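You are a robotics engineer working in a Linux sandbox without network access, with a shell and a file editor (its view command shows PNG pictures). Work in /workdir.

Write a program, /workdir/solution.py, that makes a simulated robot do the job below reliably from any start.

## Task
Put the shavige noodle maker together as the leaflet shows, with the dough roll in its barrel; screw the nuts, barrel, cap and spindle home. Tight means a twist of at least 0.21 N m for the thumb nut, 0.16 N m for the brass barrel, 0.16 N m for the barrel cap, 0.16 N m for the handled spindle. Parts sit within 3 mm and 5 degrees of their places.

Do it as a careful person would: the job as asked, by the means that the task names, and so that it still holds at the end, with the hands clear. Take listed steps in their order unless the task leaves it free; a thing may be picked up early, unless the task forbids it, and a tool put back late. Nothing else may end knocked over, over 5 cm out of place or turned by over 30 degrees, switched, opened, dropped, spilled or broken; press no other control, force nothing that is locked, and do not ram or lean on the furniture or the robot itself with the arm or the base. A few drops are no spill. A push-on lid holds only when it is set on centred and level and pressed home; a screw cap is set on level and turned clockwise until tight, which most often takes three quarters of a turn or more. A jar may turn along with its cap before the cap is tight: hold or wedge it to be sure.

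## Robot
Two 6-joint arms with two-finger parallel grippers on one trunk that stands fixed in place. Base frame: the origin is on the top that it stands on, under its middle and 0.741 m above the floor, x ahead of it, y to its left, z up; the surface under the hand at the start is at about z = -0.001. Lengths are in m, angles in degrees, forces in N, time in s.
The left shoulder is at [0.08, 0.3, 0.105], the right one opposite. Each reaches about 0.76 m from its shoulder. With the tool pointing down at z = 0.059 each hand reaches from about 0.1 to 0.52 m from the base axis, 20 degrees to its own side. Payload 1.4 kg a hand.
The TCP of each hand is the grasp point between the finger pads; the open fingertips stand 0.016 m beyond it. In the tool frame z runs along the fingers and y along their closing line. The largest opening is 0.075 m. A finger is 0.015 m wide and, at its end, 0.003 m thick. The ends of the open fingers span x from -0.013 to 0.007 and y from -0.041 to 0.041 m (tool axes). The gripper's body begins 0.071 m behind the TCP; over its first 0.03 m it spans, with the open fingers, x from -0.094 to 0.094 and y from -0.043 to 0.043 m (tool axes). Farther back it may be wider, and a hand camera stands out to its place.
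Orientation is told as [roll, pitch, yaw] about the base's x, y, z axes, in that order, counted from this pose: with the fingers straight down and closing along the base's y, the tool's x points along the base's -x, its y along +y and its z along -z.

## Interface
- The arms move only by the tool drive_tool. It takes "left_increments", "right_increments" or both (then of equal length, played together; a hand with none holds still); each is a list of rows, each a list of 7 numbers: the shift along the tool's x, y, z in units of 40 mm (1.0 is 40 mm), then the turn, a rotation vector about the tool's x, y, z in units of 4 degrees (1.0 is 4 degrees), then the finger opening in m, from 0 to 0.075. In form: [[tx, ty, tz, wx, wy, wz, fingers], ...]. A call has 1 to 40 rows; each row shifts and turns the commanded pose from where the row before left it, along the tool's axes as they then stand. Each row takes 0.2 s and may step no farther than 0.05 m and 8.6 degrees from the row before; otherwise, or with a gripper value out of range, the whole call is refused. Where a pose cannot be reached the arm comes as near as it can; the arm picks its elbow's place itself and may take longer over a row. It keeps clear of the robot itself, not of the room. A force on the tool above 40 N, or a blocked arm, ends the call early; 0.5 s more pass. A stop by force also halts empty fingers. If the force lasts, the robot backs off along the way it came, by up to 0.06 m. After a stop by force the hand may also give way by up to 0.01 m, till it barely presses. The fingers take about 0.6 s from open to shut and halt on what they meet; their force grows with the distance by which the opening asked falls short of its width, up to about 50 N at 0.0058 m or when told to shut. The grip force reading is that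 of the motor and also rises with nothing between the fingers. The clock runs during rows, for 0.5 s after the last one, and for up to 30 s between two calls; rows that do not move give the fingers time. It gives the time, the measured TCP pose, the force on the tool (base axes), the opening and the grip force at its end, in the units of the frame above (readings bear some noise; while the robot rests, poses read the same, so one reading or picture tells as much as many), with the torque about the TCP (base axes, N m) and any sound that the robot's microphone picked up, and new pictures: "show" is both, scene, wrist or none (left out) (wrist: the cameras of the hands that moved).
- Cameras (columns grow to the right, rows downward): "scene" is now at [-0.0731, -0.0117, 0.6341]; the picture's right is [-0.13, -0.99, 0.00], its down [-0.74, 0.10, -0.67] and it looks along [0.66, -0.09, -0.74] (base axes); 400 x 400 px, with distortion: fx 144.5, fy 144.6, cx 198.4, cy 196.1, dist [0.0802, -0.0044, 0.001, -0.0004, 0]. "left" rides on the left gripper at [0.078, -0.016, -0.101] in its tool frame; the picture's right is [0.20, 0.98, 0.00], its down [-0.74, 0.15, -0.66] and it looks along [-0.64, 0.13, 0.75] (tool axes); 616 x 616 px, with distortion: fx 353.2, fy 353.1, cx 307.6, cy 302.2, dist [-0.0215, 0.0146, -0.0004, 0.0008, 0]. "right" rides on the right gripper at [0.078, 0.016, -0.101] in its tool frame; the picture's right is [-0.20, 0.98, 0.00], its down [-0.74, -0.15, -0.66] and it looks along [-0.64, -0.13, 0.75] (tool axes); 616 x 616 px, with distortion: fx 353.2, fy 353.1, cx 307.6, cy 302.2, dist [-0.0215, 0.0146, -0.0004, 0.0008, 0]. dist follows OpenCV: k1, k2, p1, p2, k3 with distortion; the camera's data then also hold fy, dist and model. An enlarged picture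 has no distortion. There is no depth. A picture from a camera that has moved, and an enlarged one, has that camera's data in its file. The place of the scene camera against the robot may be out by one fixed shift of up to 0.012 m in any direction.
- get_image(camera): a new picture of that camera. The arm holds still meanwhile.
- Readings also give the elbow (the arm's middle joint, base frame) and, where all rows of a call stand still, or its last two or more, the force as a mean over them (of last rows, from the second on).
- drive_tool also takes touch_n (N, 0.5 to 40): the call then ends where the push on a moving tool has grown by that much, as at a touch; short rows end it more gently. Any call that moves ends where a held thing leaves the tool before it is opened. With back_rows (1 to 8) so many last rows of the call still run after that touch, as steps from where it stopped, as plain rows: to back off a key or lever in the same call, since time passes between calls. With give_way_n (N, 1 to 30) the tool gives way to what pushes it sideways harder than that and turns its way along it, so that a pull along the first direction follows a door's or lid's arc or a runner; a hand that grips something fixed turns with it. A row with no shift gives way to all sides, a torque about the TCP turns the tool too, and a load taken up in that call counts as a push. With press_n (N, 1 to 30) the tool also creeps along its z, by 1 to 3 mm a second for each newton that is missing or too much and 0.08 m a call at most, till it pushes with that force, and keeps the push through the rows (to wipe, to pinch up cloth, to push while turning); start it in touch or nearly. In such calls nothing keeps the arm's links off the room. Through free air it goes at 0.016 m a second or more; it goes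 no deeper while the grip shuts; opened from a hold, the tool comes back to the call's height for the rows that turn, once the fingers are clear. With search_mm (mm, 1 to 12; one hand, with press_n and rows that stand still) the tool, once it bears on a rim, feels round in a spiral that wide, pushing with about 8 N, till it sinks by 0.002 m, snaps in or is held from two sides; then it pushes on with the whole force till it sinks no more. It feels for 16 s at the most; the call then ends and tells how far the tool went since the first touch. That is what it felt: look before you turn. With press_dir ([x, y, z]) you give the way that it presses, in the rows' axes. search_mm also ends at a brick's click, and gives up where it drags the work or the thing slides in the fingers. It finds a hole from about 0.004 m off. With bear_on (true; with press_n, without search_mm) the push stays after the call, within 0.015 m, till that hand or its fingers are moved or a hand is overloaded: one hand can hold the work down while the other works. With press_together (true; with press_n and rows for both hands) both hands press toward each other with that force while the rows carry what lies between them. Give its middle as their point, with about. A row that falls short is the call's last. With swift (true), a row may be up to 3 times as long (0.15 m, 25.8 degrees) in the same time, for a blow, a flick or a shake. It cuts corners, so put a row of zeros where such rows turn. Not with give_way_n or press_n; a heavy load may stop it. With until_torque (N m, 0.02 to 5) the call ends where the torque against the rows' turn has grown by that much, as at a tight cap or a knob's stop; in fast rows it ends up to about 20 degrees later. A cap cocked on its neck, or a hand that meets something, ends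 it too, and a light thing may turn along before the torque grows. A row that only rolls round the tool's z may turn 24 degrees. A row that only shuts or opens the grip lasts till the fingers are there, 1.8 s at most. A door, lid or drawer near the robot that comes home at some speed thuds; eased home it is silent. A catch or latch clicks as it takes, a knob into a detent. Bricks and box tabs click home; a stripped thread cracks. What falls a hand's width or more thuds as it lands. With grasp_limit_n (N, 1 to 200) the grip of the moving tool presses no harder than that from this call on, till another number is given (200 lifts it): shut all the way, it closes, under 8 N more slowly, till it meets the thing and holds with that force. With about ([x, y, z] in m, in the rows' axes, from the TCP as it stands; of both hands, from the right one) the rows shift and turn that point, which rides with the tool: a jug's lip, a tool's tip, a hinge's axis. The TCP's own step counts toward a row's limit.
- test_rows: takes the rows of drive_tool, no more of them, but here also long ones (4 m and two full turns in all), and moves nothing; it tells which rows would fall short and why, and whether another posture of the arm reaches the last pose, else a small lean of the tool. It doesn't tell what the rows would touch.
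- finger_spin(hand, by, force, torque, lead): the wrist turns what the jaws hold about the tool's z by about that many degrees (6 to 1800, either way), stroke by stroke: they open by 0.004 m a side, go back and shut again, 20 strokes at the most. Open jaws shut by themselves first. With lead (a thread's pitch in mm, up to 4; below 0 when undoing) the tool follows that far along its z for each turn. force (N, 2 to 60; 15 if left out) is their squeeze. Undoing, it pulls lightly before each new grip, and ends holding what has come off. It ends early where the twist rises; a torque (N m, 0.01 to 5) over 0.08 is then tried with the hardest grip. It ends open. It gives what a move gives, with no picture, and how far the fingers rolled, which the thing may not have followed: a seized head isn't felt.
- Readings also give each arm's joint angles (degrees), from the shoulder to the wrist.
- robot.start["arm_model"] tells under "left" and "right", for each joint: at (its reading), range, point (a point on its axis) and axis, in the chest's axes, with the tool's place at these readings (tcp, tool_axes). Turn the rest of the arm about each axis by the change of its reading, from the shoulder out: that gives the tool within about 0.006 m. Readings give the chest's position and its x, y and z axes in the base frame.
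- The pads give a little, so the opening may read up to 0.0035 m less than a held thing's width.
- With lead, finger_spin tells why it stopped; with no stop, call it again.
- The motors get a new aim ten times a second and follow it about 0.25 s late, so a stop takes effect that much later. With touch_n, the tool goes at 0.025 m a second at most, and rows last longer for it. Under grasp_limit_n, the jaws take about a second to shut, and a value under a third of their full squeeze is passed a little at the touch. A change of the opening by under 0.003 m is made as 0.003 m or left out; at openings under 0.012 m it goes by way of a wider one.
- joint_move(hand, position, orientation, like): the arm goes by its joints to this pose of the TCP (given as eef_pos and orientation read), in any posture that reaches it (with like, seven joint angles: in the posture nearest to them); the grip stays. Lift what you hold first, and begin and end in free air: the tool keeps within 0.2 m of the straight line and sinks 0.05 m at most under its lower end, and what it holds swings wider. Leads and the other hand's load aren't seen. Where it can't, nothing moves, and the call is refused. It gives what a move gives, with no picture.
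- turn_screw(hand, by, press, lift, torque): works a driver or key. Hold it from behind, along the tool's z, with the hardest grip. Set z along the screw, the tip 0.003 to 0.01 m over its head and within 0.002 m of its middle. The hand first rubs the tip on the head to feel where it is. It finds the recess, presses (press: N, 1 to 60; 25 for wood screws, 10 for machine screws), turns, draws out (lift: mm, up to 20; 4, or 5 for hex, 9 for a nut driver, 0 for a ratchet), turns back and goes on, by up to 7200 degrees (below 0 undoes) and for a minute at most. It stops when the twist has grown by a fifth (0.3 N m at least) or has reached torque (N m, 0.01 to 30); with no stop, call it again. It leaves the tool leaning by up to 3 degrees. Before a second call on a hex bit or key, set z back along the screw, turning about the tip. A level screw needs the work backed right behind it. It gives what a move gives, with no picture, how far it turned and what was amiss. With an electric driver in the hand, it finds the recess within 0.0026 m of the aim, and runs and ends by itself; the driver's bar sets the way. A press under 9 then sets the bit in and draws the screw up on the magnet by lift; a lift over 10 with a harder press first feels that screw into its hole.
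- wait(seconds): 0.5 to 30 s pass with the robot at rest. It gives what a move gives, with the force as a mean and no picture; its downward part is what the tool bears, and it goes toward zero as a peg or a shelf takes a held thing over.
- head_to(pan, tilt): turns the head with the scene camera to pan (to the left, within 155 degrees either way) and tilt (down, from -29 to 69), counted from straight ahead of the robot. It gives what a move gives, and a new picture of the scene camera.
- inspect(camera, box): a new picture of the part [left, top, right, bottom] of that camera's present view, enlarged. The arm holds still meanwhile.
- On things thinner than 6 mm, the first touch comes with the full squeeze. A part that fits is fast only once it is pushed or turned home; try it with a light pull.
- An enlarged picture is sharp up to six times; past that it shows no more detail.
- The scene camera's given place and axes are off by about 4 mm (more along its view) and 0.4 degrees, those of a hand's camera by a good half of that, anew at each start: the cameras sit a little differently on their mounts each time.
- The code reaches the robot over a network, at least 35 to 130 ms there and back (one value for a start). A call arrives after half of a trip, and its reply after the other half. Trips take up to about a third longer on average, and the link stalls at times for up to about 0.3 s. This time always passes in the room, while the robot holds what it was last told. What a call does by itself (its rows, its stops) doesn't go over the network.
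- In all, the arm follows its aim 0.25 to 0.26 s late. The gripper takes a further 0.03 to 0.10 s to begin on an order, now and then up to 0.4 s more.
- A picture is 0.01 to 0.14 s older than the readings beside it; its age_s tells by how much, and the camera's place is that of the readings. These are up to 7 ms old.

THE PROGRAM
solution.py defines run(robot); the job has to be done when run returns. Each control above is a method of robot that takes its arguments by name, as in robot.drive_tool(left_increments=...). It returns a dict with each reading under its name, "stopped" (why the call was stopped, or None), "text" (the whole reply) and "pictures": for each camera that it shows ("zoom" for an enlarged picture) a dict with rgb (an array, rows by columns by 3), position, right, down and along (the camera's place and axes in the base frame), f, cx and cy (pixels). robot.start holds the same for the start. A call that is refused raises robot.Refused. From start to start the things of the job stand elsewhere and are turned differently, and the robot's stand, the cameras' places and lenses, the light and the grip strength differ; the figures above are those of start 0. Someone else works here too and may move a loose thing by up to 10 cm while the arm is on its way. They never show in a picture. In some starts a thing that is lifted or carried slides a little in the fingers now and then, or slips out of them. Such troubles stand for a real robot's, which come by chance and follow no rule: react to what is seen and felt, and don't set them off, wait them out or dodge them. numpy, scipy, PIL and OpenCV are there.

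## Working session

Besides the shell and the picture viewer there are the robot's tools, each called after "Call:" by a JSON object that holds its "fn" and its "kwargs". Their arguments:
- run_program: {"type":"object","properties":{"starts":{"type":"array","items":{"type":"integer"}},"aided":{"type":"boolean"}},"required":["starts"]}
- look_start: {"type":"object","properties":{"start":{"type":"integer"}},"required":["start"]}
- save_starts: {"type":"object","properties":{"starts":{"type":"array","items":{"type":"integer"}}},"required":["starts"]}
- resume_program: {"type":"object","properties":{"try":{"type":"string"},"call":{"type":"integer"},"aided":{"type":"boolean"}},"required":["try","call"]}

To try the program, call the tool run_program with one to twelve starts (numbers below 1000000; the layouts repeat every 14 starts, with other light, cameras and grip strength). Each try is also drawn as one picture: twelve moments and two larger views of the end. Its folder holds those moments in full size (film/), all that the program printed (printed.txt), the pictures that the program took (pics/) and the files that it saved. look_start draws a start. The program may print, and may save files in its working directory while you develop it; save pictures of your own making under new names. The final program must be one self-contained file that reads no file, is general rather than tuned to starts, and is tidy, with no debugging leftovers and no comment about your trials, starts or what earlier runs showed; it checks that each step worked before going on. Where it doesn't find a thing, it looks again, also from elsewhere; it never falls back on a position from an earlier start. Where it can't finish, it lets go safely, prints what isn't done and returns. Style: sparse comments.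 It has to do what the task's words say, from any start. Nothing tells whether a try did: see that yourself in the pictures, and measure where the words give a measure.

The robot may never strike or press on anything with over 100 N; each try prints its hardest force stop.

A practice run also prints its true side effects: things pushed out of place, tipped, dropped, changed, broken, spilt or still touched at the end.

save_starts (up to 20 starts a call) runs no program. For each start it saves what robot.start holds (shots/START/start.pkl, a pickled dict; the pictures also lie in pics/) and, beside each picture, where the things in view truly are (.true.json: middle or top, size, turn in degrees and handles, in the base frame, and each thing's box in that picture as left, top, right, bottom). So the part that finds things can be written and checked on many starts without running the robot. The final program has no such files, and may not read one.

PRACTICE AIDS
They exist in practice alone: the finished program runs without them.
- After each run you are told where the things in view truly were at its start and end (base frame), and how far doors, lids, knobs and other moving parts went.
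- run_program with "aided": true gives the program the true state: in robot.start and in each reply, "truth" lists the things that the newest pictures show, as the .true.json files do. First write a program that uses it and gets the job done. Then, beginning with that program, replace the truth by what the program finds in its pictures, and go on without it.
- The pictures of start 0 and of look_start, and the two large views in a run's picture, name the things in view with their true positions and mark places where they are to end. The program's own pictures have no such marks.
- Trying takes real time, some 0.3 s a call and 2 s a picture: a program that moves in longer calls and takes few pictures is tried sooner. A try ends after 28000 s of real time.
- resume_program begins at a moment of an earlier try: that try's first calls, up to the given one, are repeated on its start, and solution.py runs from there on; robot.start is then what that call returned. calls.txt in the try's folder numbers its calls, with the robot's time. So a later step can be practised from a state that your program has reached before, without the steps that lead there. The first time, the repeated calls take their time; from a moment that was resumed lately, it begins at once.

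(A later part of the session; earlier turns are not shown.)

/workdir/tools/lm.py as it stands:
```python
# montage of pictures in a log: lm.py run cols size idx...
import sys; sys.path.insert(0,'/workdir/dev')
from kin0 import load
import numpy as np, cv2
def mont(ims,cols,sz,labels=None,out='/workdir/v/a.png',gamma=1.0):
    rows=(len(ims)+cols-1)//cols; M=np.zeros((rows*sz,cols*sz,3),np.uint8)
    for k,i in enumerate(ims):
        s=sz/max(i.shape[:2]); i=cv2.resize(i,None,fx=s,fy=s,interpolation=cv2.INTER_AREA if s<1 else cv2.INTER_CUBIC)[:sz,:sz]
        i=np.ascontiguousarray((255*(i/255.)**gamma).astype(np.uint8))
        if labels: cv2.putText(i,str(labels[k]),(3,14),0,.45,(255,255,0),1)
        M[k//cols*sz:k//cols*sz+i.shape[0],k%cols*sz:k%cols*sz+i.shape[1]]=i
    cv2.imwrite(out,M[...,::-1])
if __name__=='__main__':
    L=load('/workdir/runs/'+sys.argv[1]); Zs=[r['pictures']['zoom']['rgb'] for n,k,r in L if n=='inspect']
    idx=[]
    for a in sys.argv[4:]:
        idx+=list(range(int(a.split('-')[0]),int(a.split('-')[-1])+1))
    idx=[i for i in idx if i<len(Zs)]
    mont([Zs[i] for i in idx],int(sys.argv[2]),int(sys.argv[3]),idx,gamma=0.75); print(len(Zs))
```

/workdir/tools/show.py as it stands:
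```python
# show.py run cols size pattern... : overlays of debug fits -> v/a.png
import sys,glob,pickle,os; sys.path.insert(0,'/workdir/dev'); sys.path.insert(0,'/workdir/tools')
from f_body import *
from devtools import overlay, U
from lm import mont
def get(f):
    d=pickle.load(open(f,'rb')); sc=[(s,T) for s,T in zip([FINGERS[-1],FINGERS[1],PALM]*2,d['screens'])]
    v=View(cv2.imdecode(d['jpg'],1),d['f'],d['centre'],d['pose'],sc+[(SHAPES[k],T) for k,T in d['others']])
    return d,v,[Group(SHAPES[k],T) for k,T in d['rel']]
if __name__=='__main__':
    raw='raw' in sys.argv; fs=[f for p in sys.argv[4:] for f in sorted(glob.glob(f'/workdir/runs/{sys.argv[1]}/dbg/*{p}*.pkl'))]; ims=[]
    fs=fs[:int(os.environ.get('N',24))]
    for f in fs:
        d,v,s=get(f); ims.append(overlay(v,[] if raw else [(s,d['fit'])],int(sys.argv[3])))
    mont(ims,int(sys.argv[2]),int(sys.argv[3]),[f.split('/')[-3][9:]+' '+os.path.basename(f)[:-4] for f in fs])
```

Call:
{"fn": "run_program", "kwargs": {"starts": [1,3,6,7,8,9]}}

```text
start 1: the program ran to its end; ended at 1304 s after 907 calls; force stops 0; side effects: none; picture: runs/038_start1/film.png
truly, at the start (base frame, m): steel catch cup middle [0.254, -0.679, 0.009], turned 79.0 degrees; teak leg middle [0.469, 0.001, 0.024], turned 70.0 degrees; teak leg middle [0.101, 0.047, 0.024], turned 174.0 degrees; teak leg middle [0.191, -0.098, 0.024], turned -171.0 degrees; three-armed collar middle [0.391, -0.118, 0.004], turned 96.0 degrees; noodle sieve middle [0.143, -0.377, 0.0], turned 71.0 degrees; steamed dough roll middle [0.462, -0.484, 0.014], turned 149.0 degrees; teak piston middle [0.51, -0.654, 0.007], turned 124.0 degrees; thumb nut middle [0.192, -0.224, 0.002], turned 6.0 degrees; thumb nut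 middle [0.235, -0.035, 0.002], turned -108.0 degrees; thumb nut middle [0.296, 0.015, 0.002], turned 26.0 degrees; brass barrel middle [0.309, -0.558, 0.021], turned 155.0 degrees; barrel cap middle [0.614, -0.607, 0.015], turned 11.0 degrees; handled spindle middle [0.469, -0.578, 0.004], turned -167.0 degrees; chilli powder cup middle [0.397, 0.255, 0.014], turned 94.0 degrees; cardamom cup middle [0.317, 0.25, 0.014], turned 94.0 degrees
truly, at the end (base frame, m): steel catch cup middle [0.357, -0.303, 0.021], turned 142.0 degrees; teak leg middle [0.422, -0.299, 0.036], turned 36.0 degrees; teak leg middle [0.32, -0.248, 0.036], turned -170.0 degrees; teak leg middle [0.327, -0.362, 0.036], turned 124.0 degrees; three-armed collar middle [0.347, -0.288, 0.076], turned 33.0 degrees; thumb nut middle [0.32, -0.248, 0.082], turned -1.0 degrees; thumb nut middle [0.327, -0.362, 0.082], turned 156.0 degrees; thumb nut middle [0.422, -0.299, 0.082], turned -39.0 degrees; brass barrel middle [0.356, -0.302, 0.112], turned -123.0 degrees; barrel cap middle [0.356, -0.302, 0.158], turned 53.0 degrees; handled spindle middle [0.356, -0.302, 0.196], turned 61.0 degrees; tiffin tin middle [0.107, -0.808, 0.018], turned 94.0 degrees
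The noodle maker is put together.
real 2257 cpu 154 402212
416 737s TROUBLE the right arm did not get where it was sent
740 1119s TROUBLE the spindle does not go in

start 3: the program ran to its end; ended at 1284 s after 725 calls; force stops 0; side effects: none; picture: runs/038_start3/film.png
truly, at the start (base frame, m): steel catch cup middle [0.29, -0.289, 0.011], turned 165.0 degrees; teak leg middle [0.344, 0.032, 0.026], turned -99.0 degrees; teak leg middle [0.24, 0.161, 0.026], turned -42.0 degrees; teak leg middle [0.267, 0.085, 0.026], turned 17.0 degrees; three-armed collar middle [0.42, 0.146, 0.006], turned -101.0 degrees; noodle sieve middle [0.299, -0.412, 0.002], turned -77.0 degrees; steamed dough roll middle [0.434, -0.232, 0.016], turned -88.0 degrees; teak piston middle [0.099, -0.093, 0.008], turned -110.0 degrees; thumb nut middle [0.183, 0.11, 0.004], turned 104.0 degrees; thumb nut middle [0.148, -0.032, 0.004], turned 92.0 degrees; thumb nut middle [0.147, 0.195, 0.004], turned -58.0 degrees; brass barrel middle [0.189, -0.291, 0.023], turned 108.0 degrees; barrel cap middle [0.443, -0.486, 0.016], turned -107.0 degrees; handled spindle middle [0.405, -0.346, 0.034], turned 1.0 degrees; window cup lid middle [0.399, 0.293, 0.006], turned 83.0 degrees; masoor dal cup middle [0.32, 0.302, 0.016], turned 83.0 degrees
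truly, at the end (base frame, m): steel catch cup middle [0.278, -0.091, 0.023], turned 128.0 degrees; teak leg middle [0.239, -0.143, 0.037], turned -94.0 degrees; teak leg middle [0.254, -0.03, 0.037], turned -57.0 degrees; teak leg middle [0.346, -0.099, 0.037], turned -2.0 degrees; three-armed collar middle [0.295, -0.092, 0.077], turned -97.0 degrees; thumb nut middle [0.239, -0.143, 0.083], turned 63.0 degrees; thumb nut middle [0.345, -0.099, 0.083], turned 43.0 degrees; thumb nut middle [0.254, -0.03, 0.083], turned -113.0 degrees; brass barrel middle [0.279, -0.09, 0.113], turned -141.0 degrees; barrel cap middle [0.279, -0.09, 0.159], turned -75.0 degrees; handled spindle middle [0.279, -0.09, 0.198], turned 73.0 degrees; tiffin tin middle [-0.071, -0.693, 0.019], turned 83.0 degrees; tiffin tin middle [-0.054, -0.544, 0.019], turned 83.0 degrees; shallow tiffin lid middle [0.08, -0.71, 0.004], turned 83.0 degrees; tiffin tin middle [0.097, -0.561, 0.019], turned 83.0 degrees
The noodle maker is put together.
real 2157 cpu 120 401088
547 1026s TROUBLE stopped in row 4 (right hand): the held thing left the tool; the commanded pose is now the m

start 6: the program ran to its end; ended at 1290 s after 589 calls; force stops 0; side effects: none; picture: runs/038_start6/film.png
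truly, at the start (base frame, m): steel catch cup middle [0.195, -0.223, 0.006], turned -37.0 degrees; teak leg middle [0.253, 0.198, 0.021], turned 39.0 degrees; teak leg middle [0.207, 0.166, 0.021], turned -175.0 degrees; teak leg middle [0.149, 0.069, 0.021], turned -129.0 degrees; three-armed collar middle [0.373, 0.209, 0.001], turned -74.0 degrees; noodle sieve middle [0.134, -0.064, -0.003], turned 77.0 degrees; steamed dough roll middle [0.376, -0.408, 0.009], turned 177.0 degrees; teak piston middle [0.198, -0.319, 0.004], turned -166.0 degrees; thumb nut middle [0.092, 0.182, -0.001], turned 137.0 degrees; thumb nut middle [0.451, 0.062, -0.001], turned -53.0 degrees; thumb nut middle [0.141, 0.12, -0.001], turned 67.0 degrees; brass barrel middle [0.309, -0.208, 0.019], turned 12.0 degrees; barrel cap middle [0.369, -0.335, 0.012], turned 101.0 degrees; handled spindle middle [0.458, -0.271, 0.0], turned -93.0 degrees; window cup lid middle [0.377, 0.356, 0.001], turned 91.0 degrees; spindle holder middle [0.471, -0.312, 0.009], turned 91.0 degrees
truly, at the end (base frame, m): steel catch cup middle [0.311, -0.04, 0.018], turned 0.0 degrees; teak leg middle [0.276, 0.016, 0.033], turned 11.0 degrees; teak leg middle [0.278, -0.097, 0.033], turned -158.0 degrees; three-armed collar middle [0.326, -0.04, 0.073], turned -89.0 degrees; noodle sieve middle [0.134, -0.064, -0.003], turned 77.0 degrees; steamed dough roll middle [0.376, -0.408, 0.009], turned 177.0 degrees; teak piston middle [0.198, -0.319, 0.004], turned -166.0 degrees; thumb nut middle [0.092, 0.182, -0.001], turned 137.0 degrees; thumb nut middle [0.276, 0.016, 0.079], turned -94.0 degrees; thumb nut middle [0.278, -0.098, 0.079], turned 16.0 degrees; brass barrel middle [0.309, -0.208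, 0.019], turned 12.0 degrees; barrel cap middle [0.369, -0.335, 0.012], turned 101.0 degrees; handled spindle middle [0.458, -0.271, 0.0], turned -93.0 degrees; carrier handle middle [0.307, -0.631, 0.015], turned -89.0 degrees; leaflet middle [0.483, -0.853, 0.124], turned -89.0 degrees; shallow tiffin lid middle [0.195, -0.681, 0.0], turned 91.0 degrees
CRASH ValueError('cannot convert float NaN to integer')
real 1372 cpu 185 470156
181 478s TROUBLE no leg is to be found
254 647s TROUBLE stopped in row 4 (right hand): the held thing left the tool; the commanded pose is now the me
279 706s TROUBLE the cup is not where it was
563 1222s TROUBLE the right arm did not get where it was sent
571 1248s TROUBLE the left arm did not get where it was sent
584 1278s TROUBLE the fingers do not get around the nut
587 1288s TROUBLE the right arm did not get where it was sent

start 7: the program ran to its end; ended at 1499 s after 939 calls; force stops 0; side effects: none; picture: runs/038_start7/film.png
truly, at the start (base frame, m): steel catch cup middle [0.142, -0.109, 0.009], turned 3.0 degrees; teak leg middle [0.161, 0.021, 0.024], turned 36.0 degrees; teak leg middle [0.234, 0.156, 0.024], turned -38.0 degrees; teak leg middle [0.202, -0.123, 0.024], turned 86.0 degrees; three-armed collar middle [0.389, 0.185, 0.004], turned -48.0 degrees; noodle sieve middle [0.376, -0.274, 0.0], turned 32.0 degrees; steamed dough roll middle [0.482, -0.058, 0.012], turned 60.0 degrees; thumb nut middle [0.198, 0.098, 0.002], turned -78.0 degrees; thumb nut middle [0.134, 0.246, 0.002], turned -115.0 degrees; thumb nut middle [0.056, 0.124, 0.002], turned 172.0 degrees; brass barrel middle [0.286, -0.172, 0.032], turned 86.0 degrees; barrel cap middle [0.274, -0.257, 0.015],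 turned -161.0 degrees; handled spindle middle [0.497, -0.364, 0.004], turned -87.0 degrees; window cup lid middle [0.404, 0.362, 0.004], turned 91.0 degrees; masoor dal cup middle [0.324, 0.361, 0.014], turned 91.0 degrees; spindle holder middle [0.506, -0.308, 0.012], turned 104.0 degrees
truly, at the end (base frame, m): steel catch cup middle [0.332, -0.033, 0.021], turned -120.0 degrees; teak leg middle [0.3, 0.025, 0.036], turned -50.0 degrees; teak leg middle [0.299, -0.089, 0.036], turned 85.0 degrees; three-armed collar middle [0.349, -0.033, 0.076], turned -91.0 degrees; thumb nut middle [0.298, -0.09, 0.082], turned -120.0 degrees; thumb nut middle [0.3, 0.025, 0.082], turned 149.0 degrees; brass barrel middle [0.332, -0.032, 0.112], turned 85.0 degrees; barrel cap middle [0.332, -0.032, 0.158], turned -130.0 degrees; handled spindle middle [0.332, -0.032, 0.196], turned 110.0 degrees; tiffin tin middle [0.059, -0.675, 0.018], turned 91.0 degrees; tiffin tin middle [0.057, -0.525, 0.018], turned 91.0 degrees
The noodle maker is put together.
real 2420 cpu 171 398652
723 1226s TROUBLE the spindle will not line up
911 1444s TROUBLE the cap is not where it was

start 8: the program ran to its end; ended at 639 s after 483 calls; force stops 1, the hardest at 52 N; side effects: none; picture: runs/038_start8/film.png
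truly, at the start (base frame, m): steel catch cup middle [0.238, -0.215, 0.013], turned 20.0 degrees; teak leg middle [0.138, 0.27, 0.028], turned 59.0 degrees; teak leg middle [0.423, 0.058, 0.028], turned -80.0 degrees; teak leg middle [0.16, -0.034, 0.028], turned -54.0 degrees; three-armed collar middle [0.445, 0.186, 0.008], turned -95.0 degrees; steamed dough roll middle [0.457, -0.419, 0.016], turned -31.0 degrees; teak piston middle [0.294, -0.328, 0.01], turned 130.0 degrees; thumb nut middle [0.267, 0.072, 0.006], turned 172.0 degrees; thumb nut middle [0.169, 0.087, 0.006], turned -132.0 degrees; thumb nut middle [0.15, -0.133, 0.006], turned -47.0 degrees; brass barrel middle [0.37, -0.205, 0.025], turned -2.0 degrees; barrel cap middle [0.059, -0.164, 0.018], turned -30.0 degrees; handled spindle middle [0.488, -0.266, 0.008], turned 104.0 degrees; window cup lid middle [0.402, 0.326, 0.008], turned 91.0 degrees; masoor dal cup middle [0.322, 0.324, 0.018], turned 91.0 degrees; black cover knob middle [0.482, 0.327, 0.011], turned 91.0 degrees
truly, at the end (base frame, m): steel catch cup middle [0.339, -0.069, 0.025], turned -21.0 degrees; teak leg middle [0.159, -0.013, 0.009], turned 136.0 degrees; teak leg middle [0.305, -0.014, 0.04], turned -158.0 degrees; teak leg middle [0.304, -0.127, 0.04], turned -94.0 degrees; three-armed collar middle [0.445, 0.186, 0.008], turned -95.0 degrees; noodle sieve middle [0.209, -0.433, 0.004], turned 15.0 degrees; steamed dough roll middle [0.457, -0.419, 0.016], turned -31.0 degrees; teak piston middle [0.294, -0.328, 0.01], turned 130.0 degrees; thumb nut middle [0.267, 0.072, 0.006], turned 172.0 degrees; thumb nut middle [0.169, 0.087, 0.006], turned -132.0 degrees; thumb nut middle [0.15, -0.133, 0.006],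 turned -47.0 degrees; brass barrel middle [0.37, -0.205, 0.025], turned -2.0 degrees; barrel cap middle [0.059, -0.164, 0.018], turned -30.0 degrees; handled spindle middle [0.488, -0.266, 0.008], turned 104.0 degrees; tiffin tin middle [0.068, -0.714, 0.021], turned 91.0 degrees; tiffin tin middle [0.065, -0.564, 0.021], turned 91.0 degrees
Stopped: the leg does not show in the hand.
Not done: leg, collar, nut, nut, nut, sieve, barrel, dough, piston, cap, spindle.
real 804 cpu 110 409956
226 331s TROUBLE stopped in row 9 (right hand): the force on the tool passed its limit at 52 N (the readings a
326 439s TROUBLE the base is not where it was
331 448s TROUBLE the left arm did not get where it was sent
371 516s TROUBLE stopped in row 4 (right hand): the held thing left the tool; the commanded pose is now the me
388 540s TROUBLE stopped in row 5 (right hand): the held thing left the tool; the commanded pose is now the me
468 603s TROUBLE the leg will not line up
471 611s TROUBLE the leg does not show in the hand
471 611s TROUBLE the right hand still holds on
473 615s TROUBLE the leg does not show in the hand

start 9: the program ran to its end; ended at 869 s after 445 calls; force stops 0; side effects: none; picture: runs/038_start9/film.png
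truly, at the start (base frame, m): steel catch cup middle [0.15, -0.195, 0.008], turned 139.0 degrees; teak leg middle [0.323, 0.143, 0.023], turned 153.0 degrees; teak leg middle [0.215, 0.178, 0.023], turned 146.0 degrees; teak leg middle [0.151, 0.056, 0.023], turned -142.0 degrees; three-armed collar middle [0.428, 0.133, 0.003], turned 77.0 degrees; steamed dough roll middle [0.241, -0.259, 0.011], turned -88.0 degrees; teak piston middle [0.555, -0.387, 0.006], turned -92.0 degrees; thumb nut middle [0.158, -0.025, 0.001], turned 171.0 degrees; thumb nut middle [0.266, 0.054, 0.001], turned -164.0 degrees; thumb nut middle [0.148, 0.105, 0.001], turned 12.0 degrees; brass barrel middle [0.205, -0.437, 0.02], turned -102.0 degrees; barrel cap middle [0.329, -0.452, 0.013], turned 24.0 degrees; handled spindle middle [0.429, -0.425, 0.003], turned -78.0 degrees; masoor dal cup middle [0.355, 0.295, 0.013], turned 84.0 degrees; window cup lid middle [0.435, 0.286, 0.003], turned 84.0 degrees; turmeric cup middle [0.364, 0.374, 0.013], turned 84.0 degrees
truly, at the end (base frame, m): 
Stopped: no hand can bring the nut to its place.
Not done: nut, sieve, barrel, dough, piston, cap, spindle.
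real 1125 cpu 159 401872
304 555s TROUBLE stopped in row 5 (left hand): the held thing left the tool; the commanded pose is now the mea
408 750s TROUBLE the fingers lost the nut
441 827s TROUBLE no hand can bring the nut to its place
441 827s TROUBLE no hand can bring the nut to its place
441 827s TROUBLE no hand can bring the nut to its place
441 827s TROUBLE no hand can bring the nut to its place
441 827s TROUBLE no hand can bring the nut to its place
441 827s TROUBLE no hand can bring the nut to its place
441 827s TROUBLE no hand can bring the nut to its place
```

```bash
cd /workdir && cat > tools/ar.sh <<'EOF'
# ar.sh run from to [exclude-regex]
awk -v a=$2 -v b=$3 '$1+0>=a && $1+0<=b' /workdir/runs/$1/log.txt | grep -v -E "${4:-^$}" | sed 's/  */ /g' | cut -c1-${W:-150}
EOF
cat > tools/ac.sh <<'EOF'
awk -v a=$2 -v b=$3 '/^[0-9]/{n=$1+0} n>=a && n<=b' /workdir/runs/$1/calls.log | grep -v inspect | sed "s/  */ /g; s/_increments//; s/drive_tool //" | cut -c1-${W:-210}
EOF
grep -c ADRIFT runs/038_start*/log.txt; sh tools/ar.sh 038_start8 100 340 "target|arrived.*\] $" | awk 'NR>0' | grep -v "held leg" | tail -70
```

```text
runs/038_start1/log.txt:14
runs/038_start3/log.txt:7
runs/038_start6/log.txt:5
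runs/038_start7/log.txt:10
runs/038_start8/log.txt:0
runs/038_start9/log.txt:11
184 306s align [ 1.61 1.05 0.39 -0.1 -0.85 0. ]
186 307s align [ 2.21 1.01 2.74 -0.01 -2.14 0. ]
188 308s align [-3.54 -1.55 -1.26 -0.47 0.68 -0. ]
190 309s align [-0.96 -0.48 -0.61 -0.51 0.31 0. ]
192 310s enter [ 0.58 -0.19 0.13 -0.19 -1.49 0. ] [-1.1 -2.4 2.7]
194 310s enter [ 0.99 -0.03 0.01 0.44 -2.61 0. ] [-5. -3.6 2.1]
196 311s enter [ 1.1 -0.06 0.09 1.57 -4.27 0. ] [-6.1 -4.7 1.9]
199 313s align [-0.16 -0.08 0.73 -0.29 1.61 0. ]
201 314s enter [ 1.76 0.33 3.81 0.34 -0.51 -0. ] [-3.8 -2. 2.5]
202 316s lowered [-33.21 -16.85 -50.8 -5.72 9.3 0. ] [ 2. -0.9 5.4]
205 318s align [-1.05 -1.29 -7.09 1.88 -1. -0. ]
207 320s align [ 25.61 6.97 -1.64 8.87 -26.21 -0.03]
209 321s align [ 20.15 18.89 -22.88 0.18 7.29 0.01]
211 322s align [-1.89 -3.42 7.49 0.09 1.83 0.01]
213 323s align [ 7.92 2.05 0.96 1.05 -1.16 -0.01]
215 324s align [-0.4 -0.22 -3.43 -0.21 0.45 -0. ]
217 325s align [-1.46 -0.12 1. 0.56 0.67 -0. ]
219 326s align [ 3. 1.11 3.1 0.82 -0.79 -0. ]
221 326s align [ 0.24 0.92 -0.28 0.3 0.39 -0. ]
223 327s enter [-4.77 -1.96 5.01 0.5 -0.89 0. ] [-2.1 -2.8 1.6]
225 328s enter [ 0.28 -0.07 4.87 -0.68 -3.35 0.03] [ 2.1 2. -2.8]
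226 331s TROUBLE stopped in row 9 (right hand): the force on the tool passed its limit at 52 N (the readings are from after the stop); the commanded p
232 341s set down [ 0.28 0.98 -3.47 0.26 0.53 0.02]
236 345s check leg score 0.25 seen 1.00 [-3.97 -4.25 -0.16 6.23 9.7 0.06]
238 349s found leg 0.86 [ 343.8 -461.46 9.54] [ 0.83 -0.55 0.01]
238 349s move leg stop 1 lean 90.0 24.0 cost 0.37 0.08 0.36 16.65
240 356s check leg score 0.86 seen 1.00 [-1.04 0.38 0.19 -5.23 4.3 0.01]
243 359s check leg score 0.88 seen 1.00 [ 0.57 -0.63 -0.4 -0.14 -0.22 -0.07]
243 359s miss [ 0.92 -0.45 0.58 -0.26 -0.41 0.04]
244 362s shut 23.1
248 369s set down [ 0.98 1.49 -1.9 0.3 0.03 -0.15]
252 373s check leg score 0.93 seen 1.00 [-1.79 -1.5 -0.91 2.06 1.96 -0.02]
252 373s move leg goal 0 lean 60.0 24.0 cost 3.88 0.04 4.12 0.0
257 392s check leg score 0.81 seen 1.00 [0.73 0.35 1.37 5.06 3.38 0.07]
260 395s check leg score 0.79 seen 1.00 [-0.01 0.59 -1.23 -2.7 -1.84 -0.19]
260 395s miss [ 0.6 0.15 -1.86 -2.64 -1.82 -0.14]
261 397s miss [ 0.51 0.45 -0.79 -0.65 -0.15 -0.09]
262 398s shut 23.4
267 406s align [ 1.26 0.39 -1.88 -0.15 -0.28 -0. ]
269 407s align [-0.57 1.39 -0.93 -0.48 0.29 0. ]
271 408s align [ 0.06 0.01 0.49 -1.14 -0.02 -0. ]
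273 408s enter [ 1.48 -1.91 -0.31 -1.4 -0.56 -0. ] [-1.1 1.4 0.8]
275 409s enter [ 1.99 -2.25 6.02 -2.39 -1.17 -0. ] [-3.8 3.7 0.6]
277 410s enter [ 2.4 -2.62 8.36 -2.2 -0.91 -0. ] [-4.7 4.9 0. ]
280 412s align [ 2.16 -2.72 1.58 -0.92 -1.19 -0. ]
282 413s align [-4.5 4.19 -3.89 0.44 0.18 0. ]
284 413s align [ 0.39 0.2 2.16 -0. -0.98 -0. ]
286 414s align [-1.02 1.01 -0.4 0.4 -0.05 0. ]
288 415s align [-0.36 0.25 -2.56 0.51 0.03 0. ]
290 416s align [-0.44 0.28 -1.93 0.3 -0.14 0. ]
292 417s enter [ 0.35 -0.41 2.82 -0.03 -0.67 -0. ] [-4. 3.6 0.4]
293 419s lowered [-18.16 19.95 -64.49 7.11 6.65 0.03] [-3.3 6.8 18.3]
296 421s align [ 4.51 -4.97 -6.46 -1.23 -0.64 -0. ]
298 422s align [-1.66 2.28 -7.91 0. 0.38 0. ]
300 424s align [ 3.33 -3.09 3.95 -1.81 -1.54 -0.01]
302 424s align [ 0.74 -1.05 1.18 -0.99 -0.16 -0. ]
304 425s align [ 0.34 -0.57 2.47 -0.5 -0.19 -0. ]
306 426s align [-1.15 1.4 -0.48 -0.48 -0.25 -0. ]
308 427s align [ 2.73 -2.35 1.78 -1.19 -0.86 -0. ]
310 428s align [-1.24 1.62 -0.96 -0.5 -0.17 -0. ]
312 429s align [ 0.9 -0.42 0.93 -0.57 -0.21 -0. ]
314 430s enter [-1.2 0.87 -0.62 -1.1 -0.6 -0.01] [-2. 1.7 0.4]
316 431s enter [-0.56 0.49 -0.88 -1.21 -0.41 -0. ] [-1.9 1.7 1.5]
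318 432s enter [-0.63 0.59 3.46 -1.05 -0.21 -0. ] [-2. 1.9 2.5]
319 434s lowered [-17.16 20.39 -71.71 8.37 5.24 0.03] [-1.6 4.9 23.5]
322 436s align [ 9.57 -10.73 -10.21 -22.09 -18.6 -0.07]
324 438s align [ 30.8 -30.33 -24.82 -2.68 -3.23 0.01]
326 439s TROUBLE the base is not where it was
331 448s TROUBLE the left arm did not get where it was sent
337 456s set down [ -3.07 0.75 -12.23 -0.47 -0.46 -1.67]
```

```bash
cd /workdir && grep -E "offsets|STEP|move|lowered|off seat" runs/038_start8/log.txt | head -18 | cut -c1-140; sh tools/ar.sh 038_start8 165 207 | head -50; python tools/show.py 038_start8 4 480 0182_held 0190_held 0196_held 0201_held 0204_held 0292_held 0295_held 0318_held
```

```text
64 109s left offsets [-0.   -0.61 -0.05 -0.9   0.55  1.32] mount [ 2.1   3.44 -0.34]
87 167s right offsets [ 0.    0.15  0.5  -0.75 -2.92 -1.04] mount [-0.66  0.65  1.23]
87 167s STEP 0 cup
87 167s move cup goal 1 lean -0.0 62.0 cost 0.1 0.15 0.53 0.0
103 200s lowered [-0.57 -1.11 -0.48 -0.36 -0.19 -0.  ] [6.7 6.6 1.9]
106 204s off seat cup [ 0.88  0.68 -0.18] 0.35
106 204s STEP 1 leg
106 204s move leg goal 1 lean 15.0 24.0 cost 0.32 0.05 0.42 0.0
121 222s lowered [-0.2   0.89  0.29  0.2  -0.26  0.  ] [0.3 0.1 5.1]
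124 225s off seat leg [ 0.31  0.24 -0.07] 0.03
124 225s STEP 2 leg
124 225s move leg goal 0 lean 15.0 24.0 cost 0.79 0.05 0.94 0.0
144 258s lowered [ 0.01  0.01  0.13 -0.28 -0.06  0.  ] [ 2.1 -5.2  5.9]
147 261s off seat leg [-0.17 -0.36 -0.62] 0.3
147 261s STEP 3 leg
147 261s move leg goal 1 lean 52.5 24.0 cost 5.25 0.04 2.92 0.0
202 316s lowered [-33.21 -16.85 -50.8   -5.72   9.3    0.  ] [ 2.  -0.9  5.4]
238 349s move leg stop 1 lean 90.0 24.0 cost 0.37 0.08 0.36 16.65
165 298s held leg score 0.80 seen 0.69 [ 0.2 -0.11 0.08 -0.21 0.03 0.01]
165 298s target base score 0.91 seen 0.09 [ 0.71 0.23 -0.55 0. 0.04 0.06]
165 298s enter [ 0.07 -0.45 0.75 -0.28 -1.53 0. ] [-4.2 -3.7 0. ]
167 299s held leg score 0.80 seen 0.69 [-0.52 0.01 0.01 0.1 0.73 -0. ]
167 299s target base score 0.90 seen 0.09 [ 0.51 -0.53 -0.36 -0.07 -0.03 -0.16]
167 299s enter [ 0.87 -0.37 0.65 -0.14 -2.19 0. ] [-4.7 -2.9 3.3]
169 300s held leg score 0.81 seen 0.69 [ 0.05 -0.02 0.02 -0.04 -0.19 0. ]
169 300s target base score 0.89 seen 0.09 [ 0.36 -0.01 0.27 -0.02 -0.02 -0. ]
169 300s enter [ 0.74 -0.31 0.56 0.11 -1.86 0. ] [-3.7 -2.1 3.7]
171 301s held leg score 0.81 seen 0.69 [ 0.16 -0.05 0.01 -0.07 -1.07 0.01]
171 301s target base score 0.89 seen 0.10 [0.98 1.06 0.03 0.03 0.02 0.07]
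172 301s held leg score 0.82 seen 0.70 [-0.04 -0.01 -0.01 -0.01 0.15 0. ]
172 301s target base score 0.90 seen 0.10 [ 0.16 0.05 -0.08 0.02 -0.01 0.01]
172 301s align [ 1.56 2.09 1.11 0.54 0.39 -0. ]
174 302s held leg score 0.83 seen 0.69 [-0.45 0.01 -0.02 0.17 0.26 0. ]
174 302s target base score 0.96 seen 0.14 [-1.53 -0.16 0.48 0.05 -0.18 -0.04]
174 302s align [-3.41 -2.14 -1.73 -0.82 0.79 -0. ]
176 302s held leg score 0.80 seen 0.69 [ 0.04 0.05 -0.01 -0.09 0.63 0.01]
176 302s target base score 0.83 seen 0.10 [ 0.71 0.13 0.02 -0.02 0.21 0.03]
176 302s align [ 1.14 0.26 0.63 -0.36 -0.51 0. ]
178 303s held leg score 0.83 seen 0.69 [-0.21 -0.11 0.02 -0.21 0.44 0.01]
178 303s target base score 0.87 seen 0.12 [-0.9 -0.05 -0.12 0.04 -0.1 -0.01]
178 303s align [-1.5 -0.58 -0.27 -0.11 -0.58 0. ]
180 304s held leg score 0.84 seen 0.70 [ 0.75 0.1 0.02 0.29 -1.99 -0.03]
180 304s target base score 0.91 seen 0.11 [-0.4 -0. 0.49 0.07 0.05 0. ]
180 304s align [-1.78 -0.83 0.15 -0.59 1.22 0. ]
182 305s held leg score 0.86 seen 0.71 [-0.11 0.01 -0.03 -0.02 0.15 0.01]
182 305s target base score 0.89 seen 0.09 [ 0.47 0.11 -0.62 -0.04 0.08 0.03]
182 305s align [ 1.27 -0.05 -0.55 -0.81 0.66 0. ]
184 306s held leg score 0.77 seen 0.69 [-0.39 -0.05 -0.02 -0.22 1.63 0.01]
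184 306s target base score 0.89 seen 0.10 [ 0.6 -0.11 -0.12 -0.11 -0.01 -0.04]
184 306s align [ 1.61 1.05 0.39 -0.1 -0.85 0. ]
186 307s held leg score 0.83 seen 0.67 [-0.47 0.06 0.02 0.17 1.04 -0. ]
186 307s target base score 0.78 seen 0.09 [ 0.21 0.01 0.09 0.06 -0.05 0. ]
186 307s align [ 2.21 1.01 2.74 -0.01 -2.14 0. ]
188 308s held leg score 0.84 seen 0.70 [ 0.24 -0.09 -0. 0.04 -1.56 -0.01]
188 308s target base score 0.97 seen 0.14 [-0.77 -0.17 1.02 -0.03 -0.13 -0.04]
188 308s align [-3.54 -1.55 -1.26 -0.47 0.68 -0. ]
190 309s held leg score 0.85 seen 0.69 [ 0.48 0.01 0.04 -0.16 -0.35 -0. ]
190 309s target base score 0.91 seen 0.12 [-0.21 -0.02 -0.5 -0. 0.09 -0.01]
190 309s align [-0.96 -0.48 -0.61 -0.51 0.31 0. ]
192 310s held leg score 0.79 seen 0.69 [-0.52 -0.05 0.02 -0.06 1.25 0.01]
192 310s target base score 0.75 seen 0.10 [ 0.32 0.18 -0.53 0.02 0.04 0.05]
192 310s enter [ 0.58 -0.19 0.13 -0.19 -1.49 0. ] [-1.1 -2.4 2.7]
194 310s held leg score 0.84 seen 0.67 [-1. -0.35 0.09 -0.42 1.2 0.01]
194 310s target base score 0.80 seen 0.10 [ 0.4 -0.12 -0.37 -0.1 0.01 -0.04]
194 310s enter [ 0.99 -0.03 0.01 0.44 -2.61 0. ] [-5. -3.6 2.1]
196 311s held leg score 0.82 seen 0.68 [-1.31 -0.58 0.21 -0.75 1.97 0.01]
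196 311s target base score 0.85 seen 0.10 [ 0.4 -0. -0.36 0.04 0.05 -0. ]
196 311s enter [ 1.1 -0.06 0.09 1.57 -4.27 0. ] [-6.1 -4.7 1.9]
```

View /workdir/v/a.png

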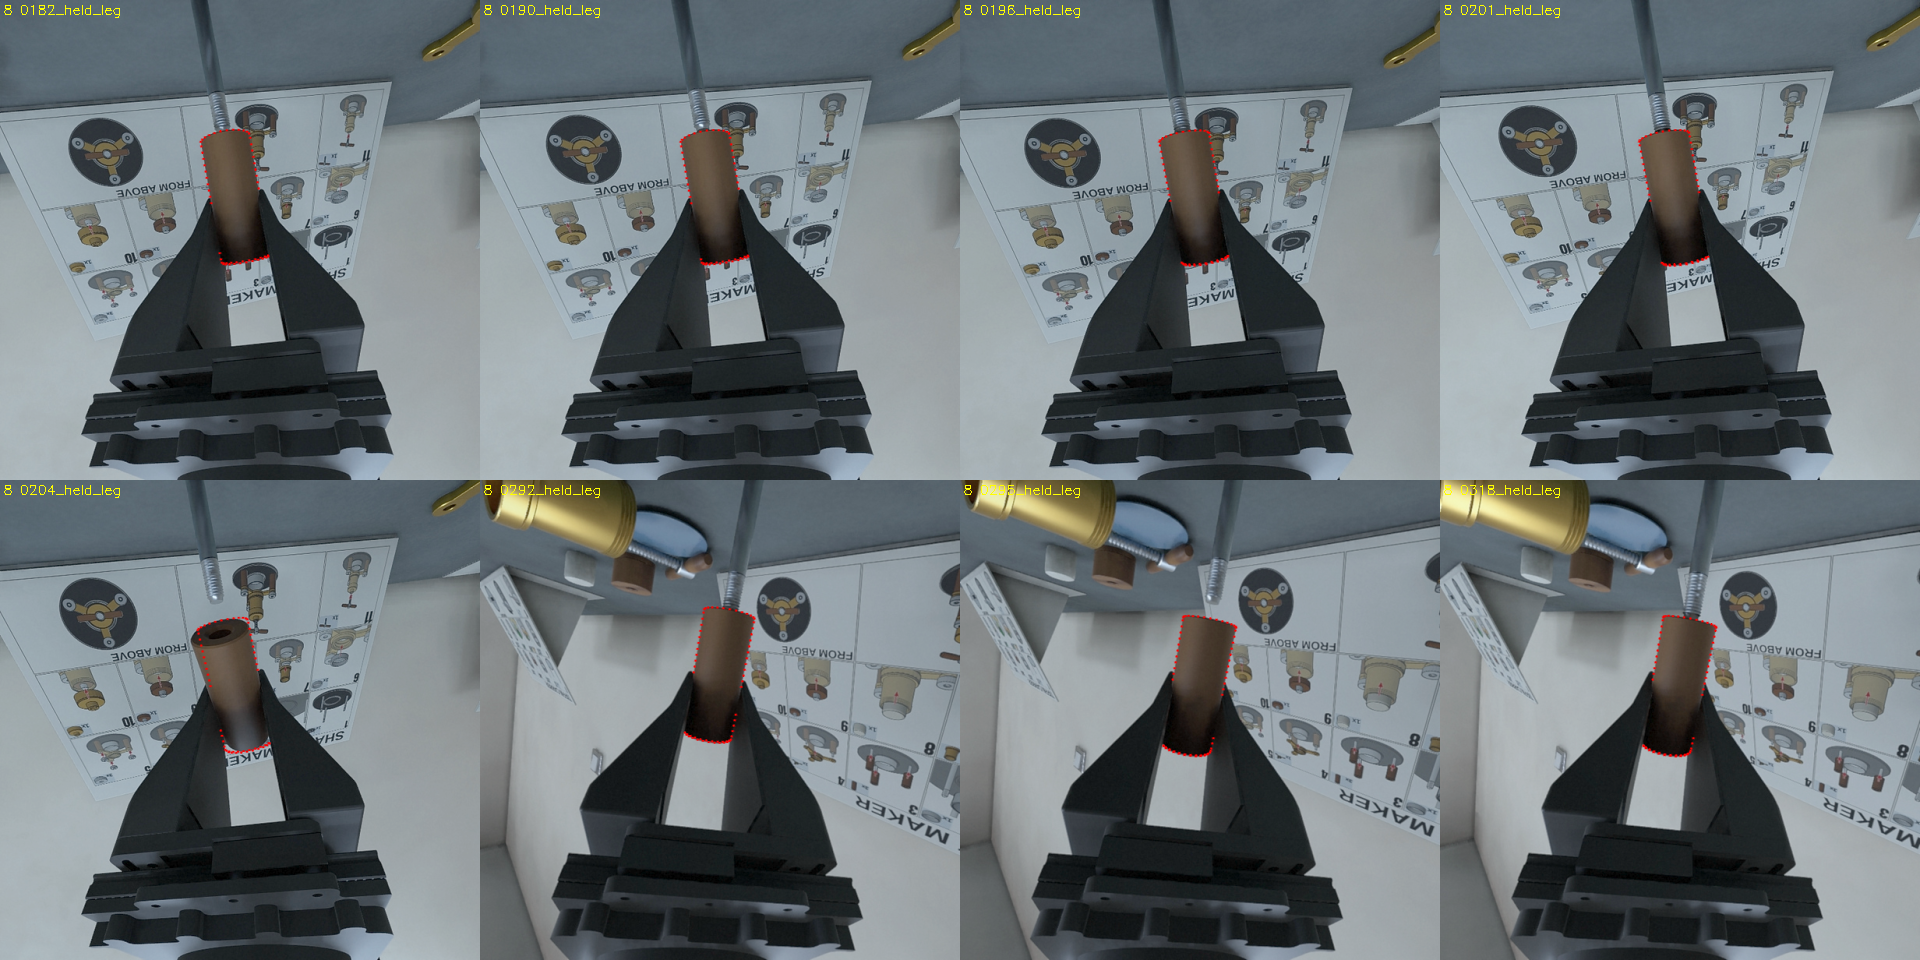

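```bash
cd /workdir && grep -h -A1 ADRIFT runs/038_start[19]/log.txt | grep arrived | sed 's/  */ /g' | cut -c1-80 | paste - - | head -20; sh tools/ac.sh 038_start1 411 420; sh tools/ar.sh 038_start1 400 420 target
```

```text
30 42s arrived [ 1.23 -0.25 -9.32 -1.66 -0.94 -0.23] ADRIFT	32 43s arrived [-1.39 1.89 0.97 0.09 0.25 -0.12] 
40 66s arrived [-2. 2.08 6. -0.95 0.84 -0.05] ADRIFT	42 68s arrived [ 1.75 1.18 5.65 -0.47 0.47 0.07] ADRIFT
44 77s arrived [-0.57 0.1 2.48 -0.22 -0.07 0.07] 	66 121s arrived [-4.03 2.17 7.51 1.31 1.06 0.26] ADRIFT
68 123s arrived [ 0.53 -0.63 -0.6 -0.26 -0.07 0.05] 	186 298s arrived [ 8.58 -0.01 6.38 -0.04 -1.97 0.11] ADRIFT
188 300s arrived [ 1.56 -0.27 3.87 0.03 -0.43 0.06] 	458 788s arrived [ 4.89 -0.62 8.42 1.69 -1.68 -0.1 ] ADRIFT
460 790s arrived [ 2.72 3.75 7.52 2.47 -1.2 -0.15] ADRIFT	562 915s arrived [-0.58 0.18 -8.83 0.53 1.15 0.41] ADRIFT
564 916s arrived [-0.3 -0.05 -4.93 0.23 0.38 0. ] 	571 927s arrived [ 5.34 -1.49 11.36 -0.22 -2.49 -0.39] ADRIFT
573 928s arrived [ 5.48 -0.81 8.05 -0.06 -2.5 -0.25] ADRIFT	668 1084s arrived [ 0.82 -0.5 6.61 0.21 -1.56 -0.07] ADRIFT
670 1086s arrived [ 2.01 0.26 1.99 0.28 -0.94 -0.22] 	742 1134s arrived [-4.31 -4.29 -1.94 -0.78 1.25 -0.21] ADRIFT
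744 1135s arrived [-2. -2.17 -0.02 -0.55 0.63 -0.02] 	905 1302s arrived [ 5.03 4.1 -6.7 1.03 -0.78 0.15] ADRIFT
907 1304s arrived [ 1.32 0.7 6.34 -0.61 0.55 0.05] ADRIFT	159 284s arrived [-0.14 1.13 9.25 1.31 0.85 0.1 ] ADRIFT
161 286s arrived [0.2 0.42 2.24 0.41 0.26 0.01] 	194 347s arrived [ 3.98 -4.62 13.06 -2.34 -1.58 0.04] ADRIFT
196 348s arrived [ 1.88 -3.38 14.49 -2.25 -1.3 -0.07] ADRIFT	199 351s arrived [ 1.72 -2.87 9.8 -1.56 -1.11 -0.11] ADRIFT
201 352s arrived [-0. -0.89 11.01 -1.32 -0.8 -0.15] ADRIFT	220 378s arrived [-0.89 0.36 -6.61 -0.52 -0.44 -0.34] ADRIFT
222 380s arrived [-0.48 -0.48 0.49 0.03 0.02 0.1 ] 	336 587s arrived [-3.69 0.04 6.33 -0.68 -0.11 -0.55] ADRIFT
338 589s arrived [-1.52 -0. 0.7 -0.07 -0.06 -0.23] 	342 607s arrived [ 1.16 0.4 -6.22 -1.19 0.31 -0.17] ADRIFT
344 608s arrived [ 0.19 0.37 -0.94 -0.16 0. 0.02] 	412 763s arrived [ 0.98 -4. 9.18 0.12 0.33 0.14] ADRIFT
414 765s arrived [-0.19 -1.89 6.67 0.32 0.43 0.18] ADRIFT	416 774s arrived [-0.42 0.16 1.05 -0.05 0.09 0.04] 
443 867s arrived [ 2.57 -1.42 -9.41 -1.13 -1.21 0.06] ADRIFT	445 869s arrived [0.71 0.16 2.91 0.34 0.07 0.14] 
411 728.5 {'right': 4} None 
 lag [-0.08 -0.3 -1.41 0.76 0.02 0.37] [ 0.99 -0.18 7.65 0.1 -0.97 -0.44] q [ 7. 26. 68. 85. 93. -47.] F [-3.4 -0.5 -3.4]
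413 730.5 joint_move {'hand': 'right', 'position': [0.4210114051103871, -0.2979858946951879, 0.14412838729757632], 'orientation': [-2.2867486403298605, 1.270223806181761, 53.731390763230614], 'like': [6.7, 26.2
414 735.1 {'right': 20} None 
 lag [-0.28 -0.77 0.76 -0.5 -0.34 0.24] [ 0.04 1.02 -1.96 -0.21 -0.59 -0.53] q [-52. -28. 134. 75. 94. 26.] F [ 0.5 -0.1 1.3]
416 737.0 {'right': 6} None right hand out of reach, approached as far as the arm can: row 4 (row 4: the arm would meet the robot's body; short by 0.012 m and 0.0 degrees)
 lag [ -0.52 2.83 7.34 -10.1 0.36 -0.63] [ -1.8 -0.74 -37.47 -0.12 0.35 0.11] q [-50. -26. 141. 66. 94. 28.] F [-2.3 -0.8 0.7]
417 738.4 {'right': 4} None 
 lag [-0.31 -0.9 -1.11 1.45 0.02 -0.18] [-1.71 0.7 6.47 -0.43 -0.34 -0.14] q [-49. -27. 131. 78. 94. 29.] F [ 0.4 -0.5 -1.9]
418 740.1 joint_move {'hand': 'right', 'position': [0.13869988490738427, -0.3748997179289707, 0.10040061566904213], 'orientation': [-4.100000000000006, -0.999999999999976, -77.80000000000003], 'like': [-48.6, -
419 742.0 {'right': 6} None 
 lag [ 0.38 0.41 -0.55 -0.47 -0.58 -0.03] [ 4.62 -1.69 -0.63 -0.12 -0.81 0.18] q [-49. -1. 127. 77. 90. 8.] F [-2.7 1.9 -0.8]
400 704s stroke 284.45 26.9 [-2.61 -2.37 11.34] [ 4.6 -3.9 3.3] [ 0.15 -0.12 0.12]
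404 715s stroke 49.88 25.9 [-1.8 -2.5 11.58] [ 4.8 -1.6 2.7] [-0.19 0.03 0.06]
409 726s strain nut 0.48 53.59
409 726s stroke -12.28 26.9 [ 2.36 2.57 12.04] [7.5 3.2 2.8] [-0.19 0.15 0.49]
412 728s gauge nut score 0.71 seen 1.00 [-0.97 1.03 1.41 -0.61 3.01 -0. ]
412 728s height 1.36
412 728s SAVE 8
412 728s STEP 8 sieve
412 728s move sieve goal 1 lean -0.0 41.0 cost 1.27 0.69 2.19 0.0
414 735s arrived [ 0.91 2.32 0.33 0.73 -0.45 0.07] 
415 735s check sieve score 0.94 seen 1.00 [ 1.93 0.06 0.29 -0.73 0.96 0. ]
416 737s TROUBLE the right arm did not get where it was sent
417 738s move sieve goal 1 lean -22.5 41.0 cost 0.82 0.69 2.8 0.0
419 742s arrived [-0.17 1.11 0.53 -0.11 -0.02 -0.19] 
420 742s check sieve score 0.92 seen 1.00 [-0.83 1.18 0.76 0.07 -0.19 -0. ]
```

```bash
cd /workdir && sh tools/ar.sh 038_start1 640 800 "target|arrived|held|miss|check" | cut -c1-100 | awk '/align/{n++; if(n%3)next} {print}' | head -48; echo; sh tools/ar.sh 038_start7 660 940 "target|arrived|held|miss|check|crank" | cut -c1-100 | awk '/align/{n++; if(n%2)next} {print}' | head -64
```

```text
640 1025s gauge cap score 0.77 seen 1.00 [ 0.31 0.18 0.46 -0.38 -0.66 0. ]
640 1025s height 0.64
640 1025s SAVE 13
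640 1025s STEP 13 spindle
640 1025s move spindle stop 1 lean -127.5 16.6 cost 1.23 3.14 0.32 24.05
649 1049s shut 15.0
653 1057s set down [ 1.63 2.4 -1.58 0.81 -0.52 -0.04]
657 1060s move spindle goal 1 lean 67.5 12.0 cost 1.5 3.06 9.64 0.0
666 1076s shut 11.2
677 1089s align [-0.65 -0.25 -1.54 -0.08 0.71 0. ]
683 1092s align [0.26 0.12 0.24 0.24 0.53 0. ]
685 1093s enter [ 0.99 -0.88 0.11 -0.19 -1.07 -0. ] [-2.6 -1.6 0.2]
687 1094s enter [-3.12 -0.46 0.32 0.16 -0.85 -0. ] [-3.5 -2.5 -0.7]
689 1095s enter [-3.27 -0.32 0.39 -0.07 -0.72 -0. ] [-2.9 -2. 0. ]
696 1098s enter [-1.99 -1.64 0.02 0.43 0.34 -0. ] [0.9 0.9 4.8]
698 1099s enter [-2.65 -1.25 0.02 0.77 0.96 -0. ] [-0.1 -1.8 0.9]
700 1100s enter [-2.46 -1.47 -0.01 0.61 0.75 -0. ] [-0.5 -1.8 0.8]
703 1101s align [ 0.82 -1. 1.06 -0.17 0.14 0. ]
707 1103s enter [ 0.44 -0.54 0.06 0.68 -1.09 -0. ] [-0.3 -0.2 3.2]
709 1104s enter [-3.61 -0.45 0.2 1.6 -1.1 -0. ] [-3. -1.8 -0.1]
711 1105s enter [-3.5 -0.57 0.24 0.83 -0.78 -0. ] [ 2.3 -2.2 -0.6]
716 1107s align [-0.96 0.45 0.2 0.72 0.22 -0. ]
722 1110s align [-0.91 -0.05 -3.08 0.7 0.73 0. ]
728 1113s align [ 0.44 -2.44 2.87 -0.37 -0.94 -0. ]
734 1116s enter [-0.88 -1.05 0.11 0.05 0.12 0. ] [0.9 1.1 3.6]
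736 1117s enter [-1.9 -0.81 0.07 0.46 0.44 -0. ] [-2.1 -1. -1.8]
738 1118s enter [-2.13 -0.89 0.11 0.4 0.14 -0. ] [-2.5 -2. 0.5]
740 1119s TROUBLE the spindle does not go in
746 1137s set down [-3.53 -2.7 -0.52 -0.99 1.37 0.09]
749 1140s move spindle goal 1 lean 90.0 12.0 cost 5.0 3.12 14.04 0.0
758 1163s shut 10.9
763 1170s align [ 3.18 -2.15 3.33 -0.43 -2.28 0. ]
769 1173s align [ 2.58 -0.58 4.55 -0.39 -1.88 0. ]
775 1176s align [ 0.26 0.47 2.01 0.95 0.21 -0.01]
777 1177s enter [ 4.73 -2.12 -0.21 -1.31 -5.24 0.03] [-3.3 -1.8 0.8]
779 1178s enter [-1.27 -1.08 0.78 -1.28 -5.68 0.03] [-4.3 -1.2 -1.8]
781 1179s enter [-7.17 1.5 1.26 1.57 -0.89 -0.02] [-1.1 -1. -1. ]
788 1182s align [-3.99 0.64 1.73 1.88 3.7 -0.01]
794 1185s align [ 3.08 -1.61 1.98 -0.84 -2.58 0. ]
800 1188s align [-4.31 0.85 -0.42 2.01 3.35 -0.01]

660 1139s gauge cap score 0.85 seen 1.00 [ 0.13 0.43 -0.05 -0.03 0.33 0. ]
660 1139s height 0.18
660 1139s SAVE 13
660 1139s STEP 13 spindle
660 1139s move spindle stop 1 lean 150.0 16.6 cost 1.96 3.14 0.52 22.69
671 1174s shut 15.1
675 1184s set down [ 0.44 1.54 -1.18 0.55 -0.29 0.18]
679 1188s move spindle goal 1 lean 67.5 12.0 cost 1.62 3.06 8.08 0.0
686 1202s shut 11.2
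698 1214s align [-5.19 1.16 2.24 0.14 4.54 0. ]
702 1216s align [-4.81 2.03 1.5 0.16 4.66 0. ]
706 1218s align [ 4.77 -0.08 1.05 0.82 -4.46 0. ]
710 1220s align [-5.71 -1.22 2.19 -0.71 4.72 0.01]
714 1221s align [ 0.95 1.66 0.17 0.34 -0.16 -0. ]
718 1223s align [ 6.71 2.31 -0.9 1.29 -4.94 0. ]
722 1225s align [ 7.23 2.56 -1.27 0.86 -4.81 0. ]
723 1226s TROUBLE the spindle will not line up
727 1244s set down [-4.22 -3.78 -0.97 -0.96 1.18 -0.03]
730 1246s move spindle goal 1 lean 90.0 12.0 cost 0.85 3.12 14.07 0.0
737 1270s shut 11.2
746 1280s align [0.17 2.51 3.06 0.81 1.47 0. ]
750 1282s align [0.62 0.68 2.36 0.66 0.68 0. ]
754 1284s align [1.29 1.64 1.92 0.6 0.68 0. ]
758 1286s align [-0.14 0.41 1.06 0.27 1.49 0. ]
760 1286s enter [ 0.46 -0.29 0.17 0.3 0.64 -0. ] [ 0.2 -1. 2.4]
762 1287s enter [-0.3 -1.26 0.15 0.53 0.65 -0. ] [-2.5 -2.9 1.1]
764 1288s enter [-0.59 -1.58 0.21 0.8 0.55 -0. ] [-2.6 -3.2 0. ]
769 1290s align [-3.96 0.11 2.19 -0.81 3.19 -0.01]
773 1292s align [ 3.59 0.39 -2.45 0.14 -3.1 0.01]
777 1294s align [-0.39 0.97 0.62 0.03 0.64 0. ]
781 1296s enter [ 0.31 -0.49 0.25 -0.62 -0.31 -0. ] [ 0. -0.8 1.2]
783 1296s enter [-0.97 -1.45 0.34 -0.38 0.08 -0. ] [-1.5 -2.1 0.2]
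785 1298s enter [-0.87 -1.39 0.37 -0.33 -0.04 -0. ] [-0.7 -1.5 1.2]
788 1298s align [-0.3 0.93 -1.18 0.09 0.4 -0. ]
792 1300s enter [ 0.39 -0.73 0.33 0.19 -1.03 0. ] [-0.7 -1.9 1.1]
794 1301s enter [ 0.29 -0.77 0.35 0.23 -0.94 0.01] [-1.4 -3. 0.7]
796 1302s enter [-0.68 -1.23 0.42 0.64 -0.59 0.01] [-1.9 -2.6 -0.4]
799 1303s align [ 4.2 1.17 -2.79 0.85 -4.01 0.01]
803 1305s align [ 4.9 2.28 -0.6 1.21 -3.07 0. ]
807 1307s align [-5.22 -1.79 3.92 -0.35 3.95 -0. ]
811 1309s align [ 0.25 -0.4 -0.91 0.61 -0.02 0. ]
813 1310s enter [ 0.91 0.48 3.01 2.12 -0.82 0.01] [-1.5 -0.9 1.1]
814 1311s lowered [ 0.08 -0.81 0.31 -0.39 0.11 -0. ] [-1.5 4.6 1.4]
818 1316s gauge spindle score 0.66 seen 0.94 [ 1.05 -0.26 -0.68 -0.37 -3. -28.75]
818 1316s off seat spindle [ 0.61 0.9 15.32] 3.03
818 1316s height 15.66
830 1333s gauge spindle score 0.72 seen 0.95 [ -0.66 0.96 -0.98 0.45 -0.49 -12.44]
830 1333s height 13.2
844 1350s gauge spindle score 0.74 seen 0.98 [ -0.05 -0.23 0. 0.15 0.23 -11.01]
844 1350s height 11.18
892 1407s gauge spindle score 0.72 seen 0.87 [ 0.41 0.06 -0.31 0.11 -0.35 -5.46]
892 1407s height -0.23
892 1407s wrench left 35.0 -95.68 -5.68 -7.59 3.09
908 1442s strain spindle 0.72 -86.05
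908 1442s wrenched True -86.05 18.8
911 1444s TROUBLE the cap is not where it was
916 1462s work 0.78 [-0.78 -1.37 -1.04 -0.11 0.11 -1.05]
918 1465s gauge spindle score 0.74 seen 0.96 [ 0.55 0.2 -0.01 -0.21 -0.24 17.23]
918 1465s off seat spindle [-0.02 0.58 -0.88] 0.09
918 1465s height -0.88
928 1478s gauge spindle score 0.75 seen 0.96 [ 0.32 0.15 0.06 -0.01 -0.57 -0.06]
928 1478s height -0.82
928 1478s wrench right 40.0 -10.85 94.15 94.15 15.92
934 1487s strain spindle 0.89 93.28
```

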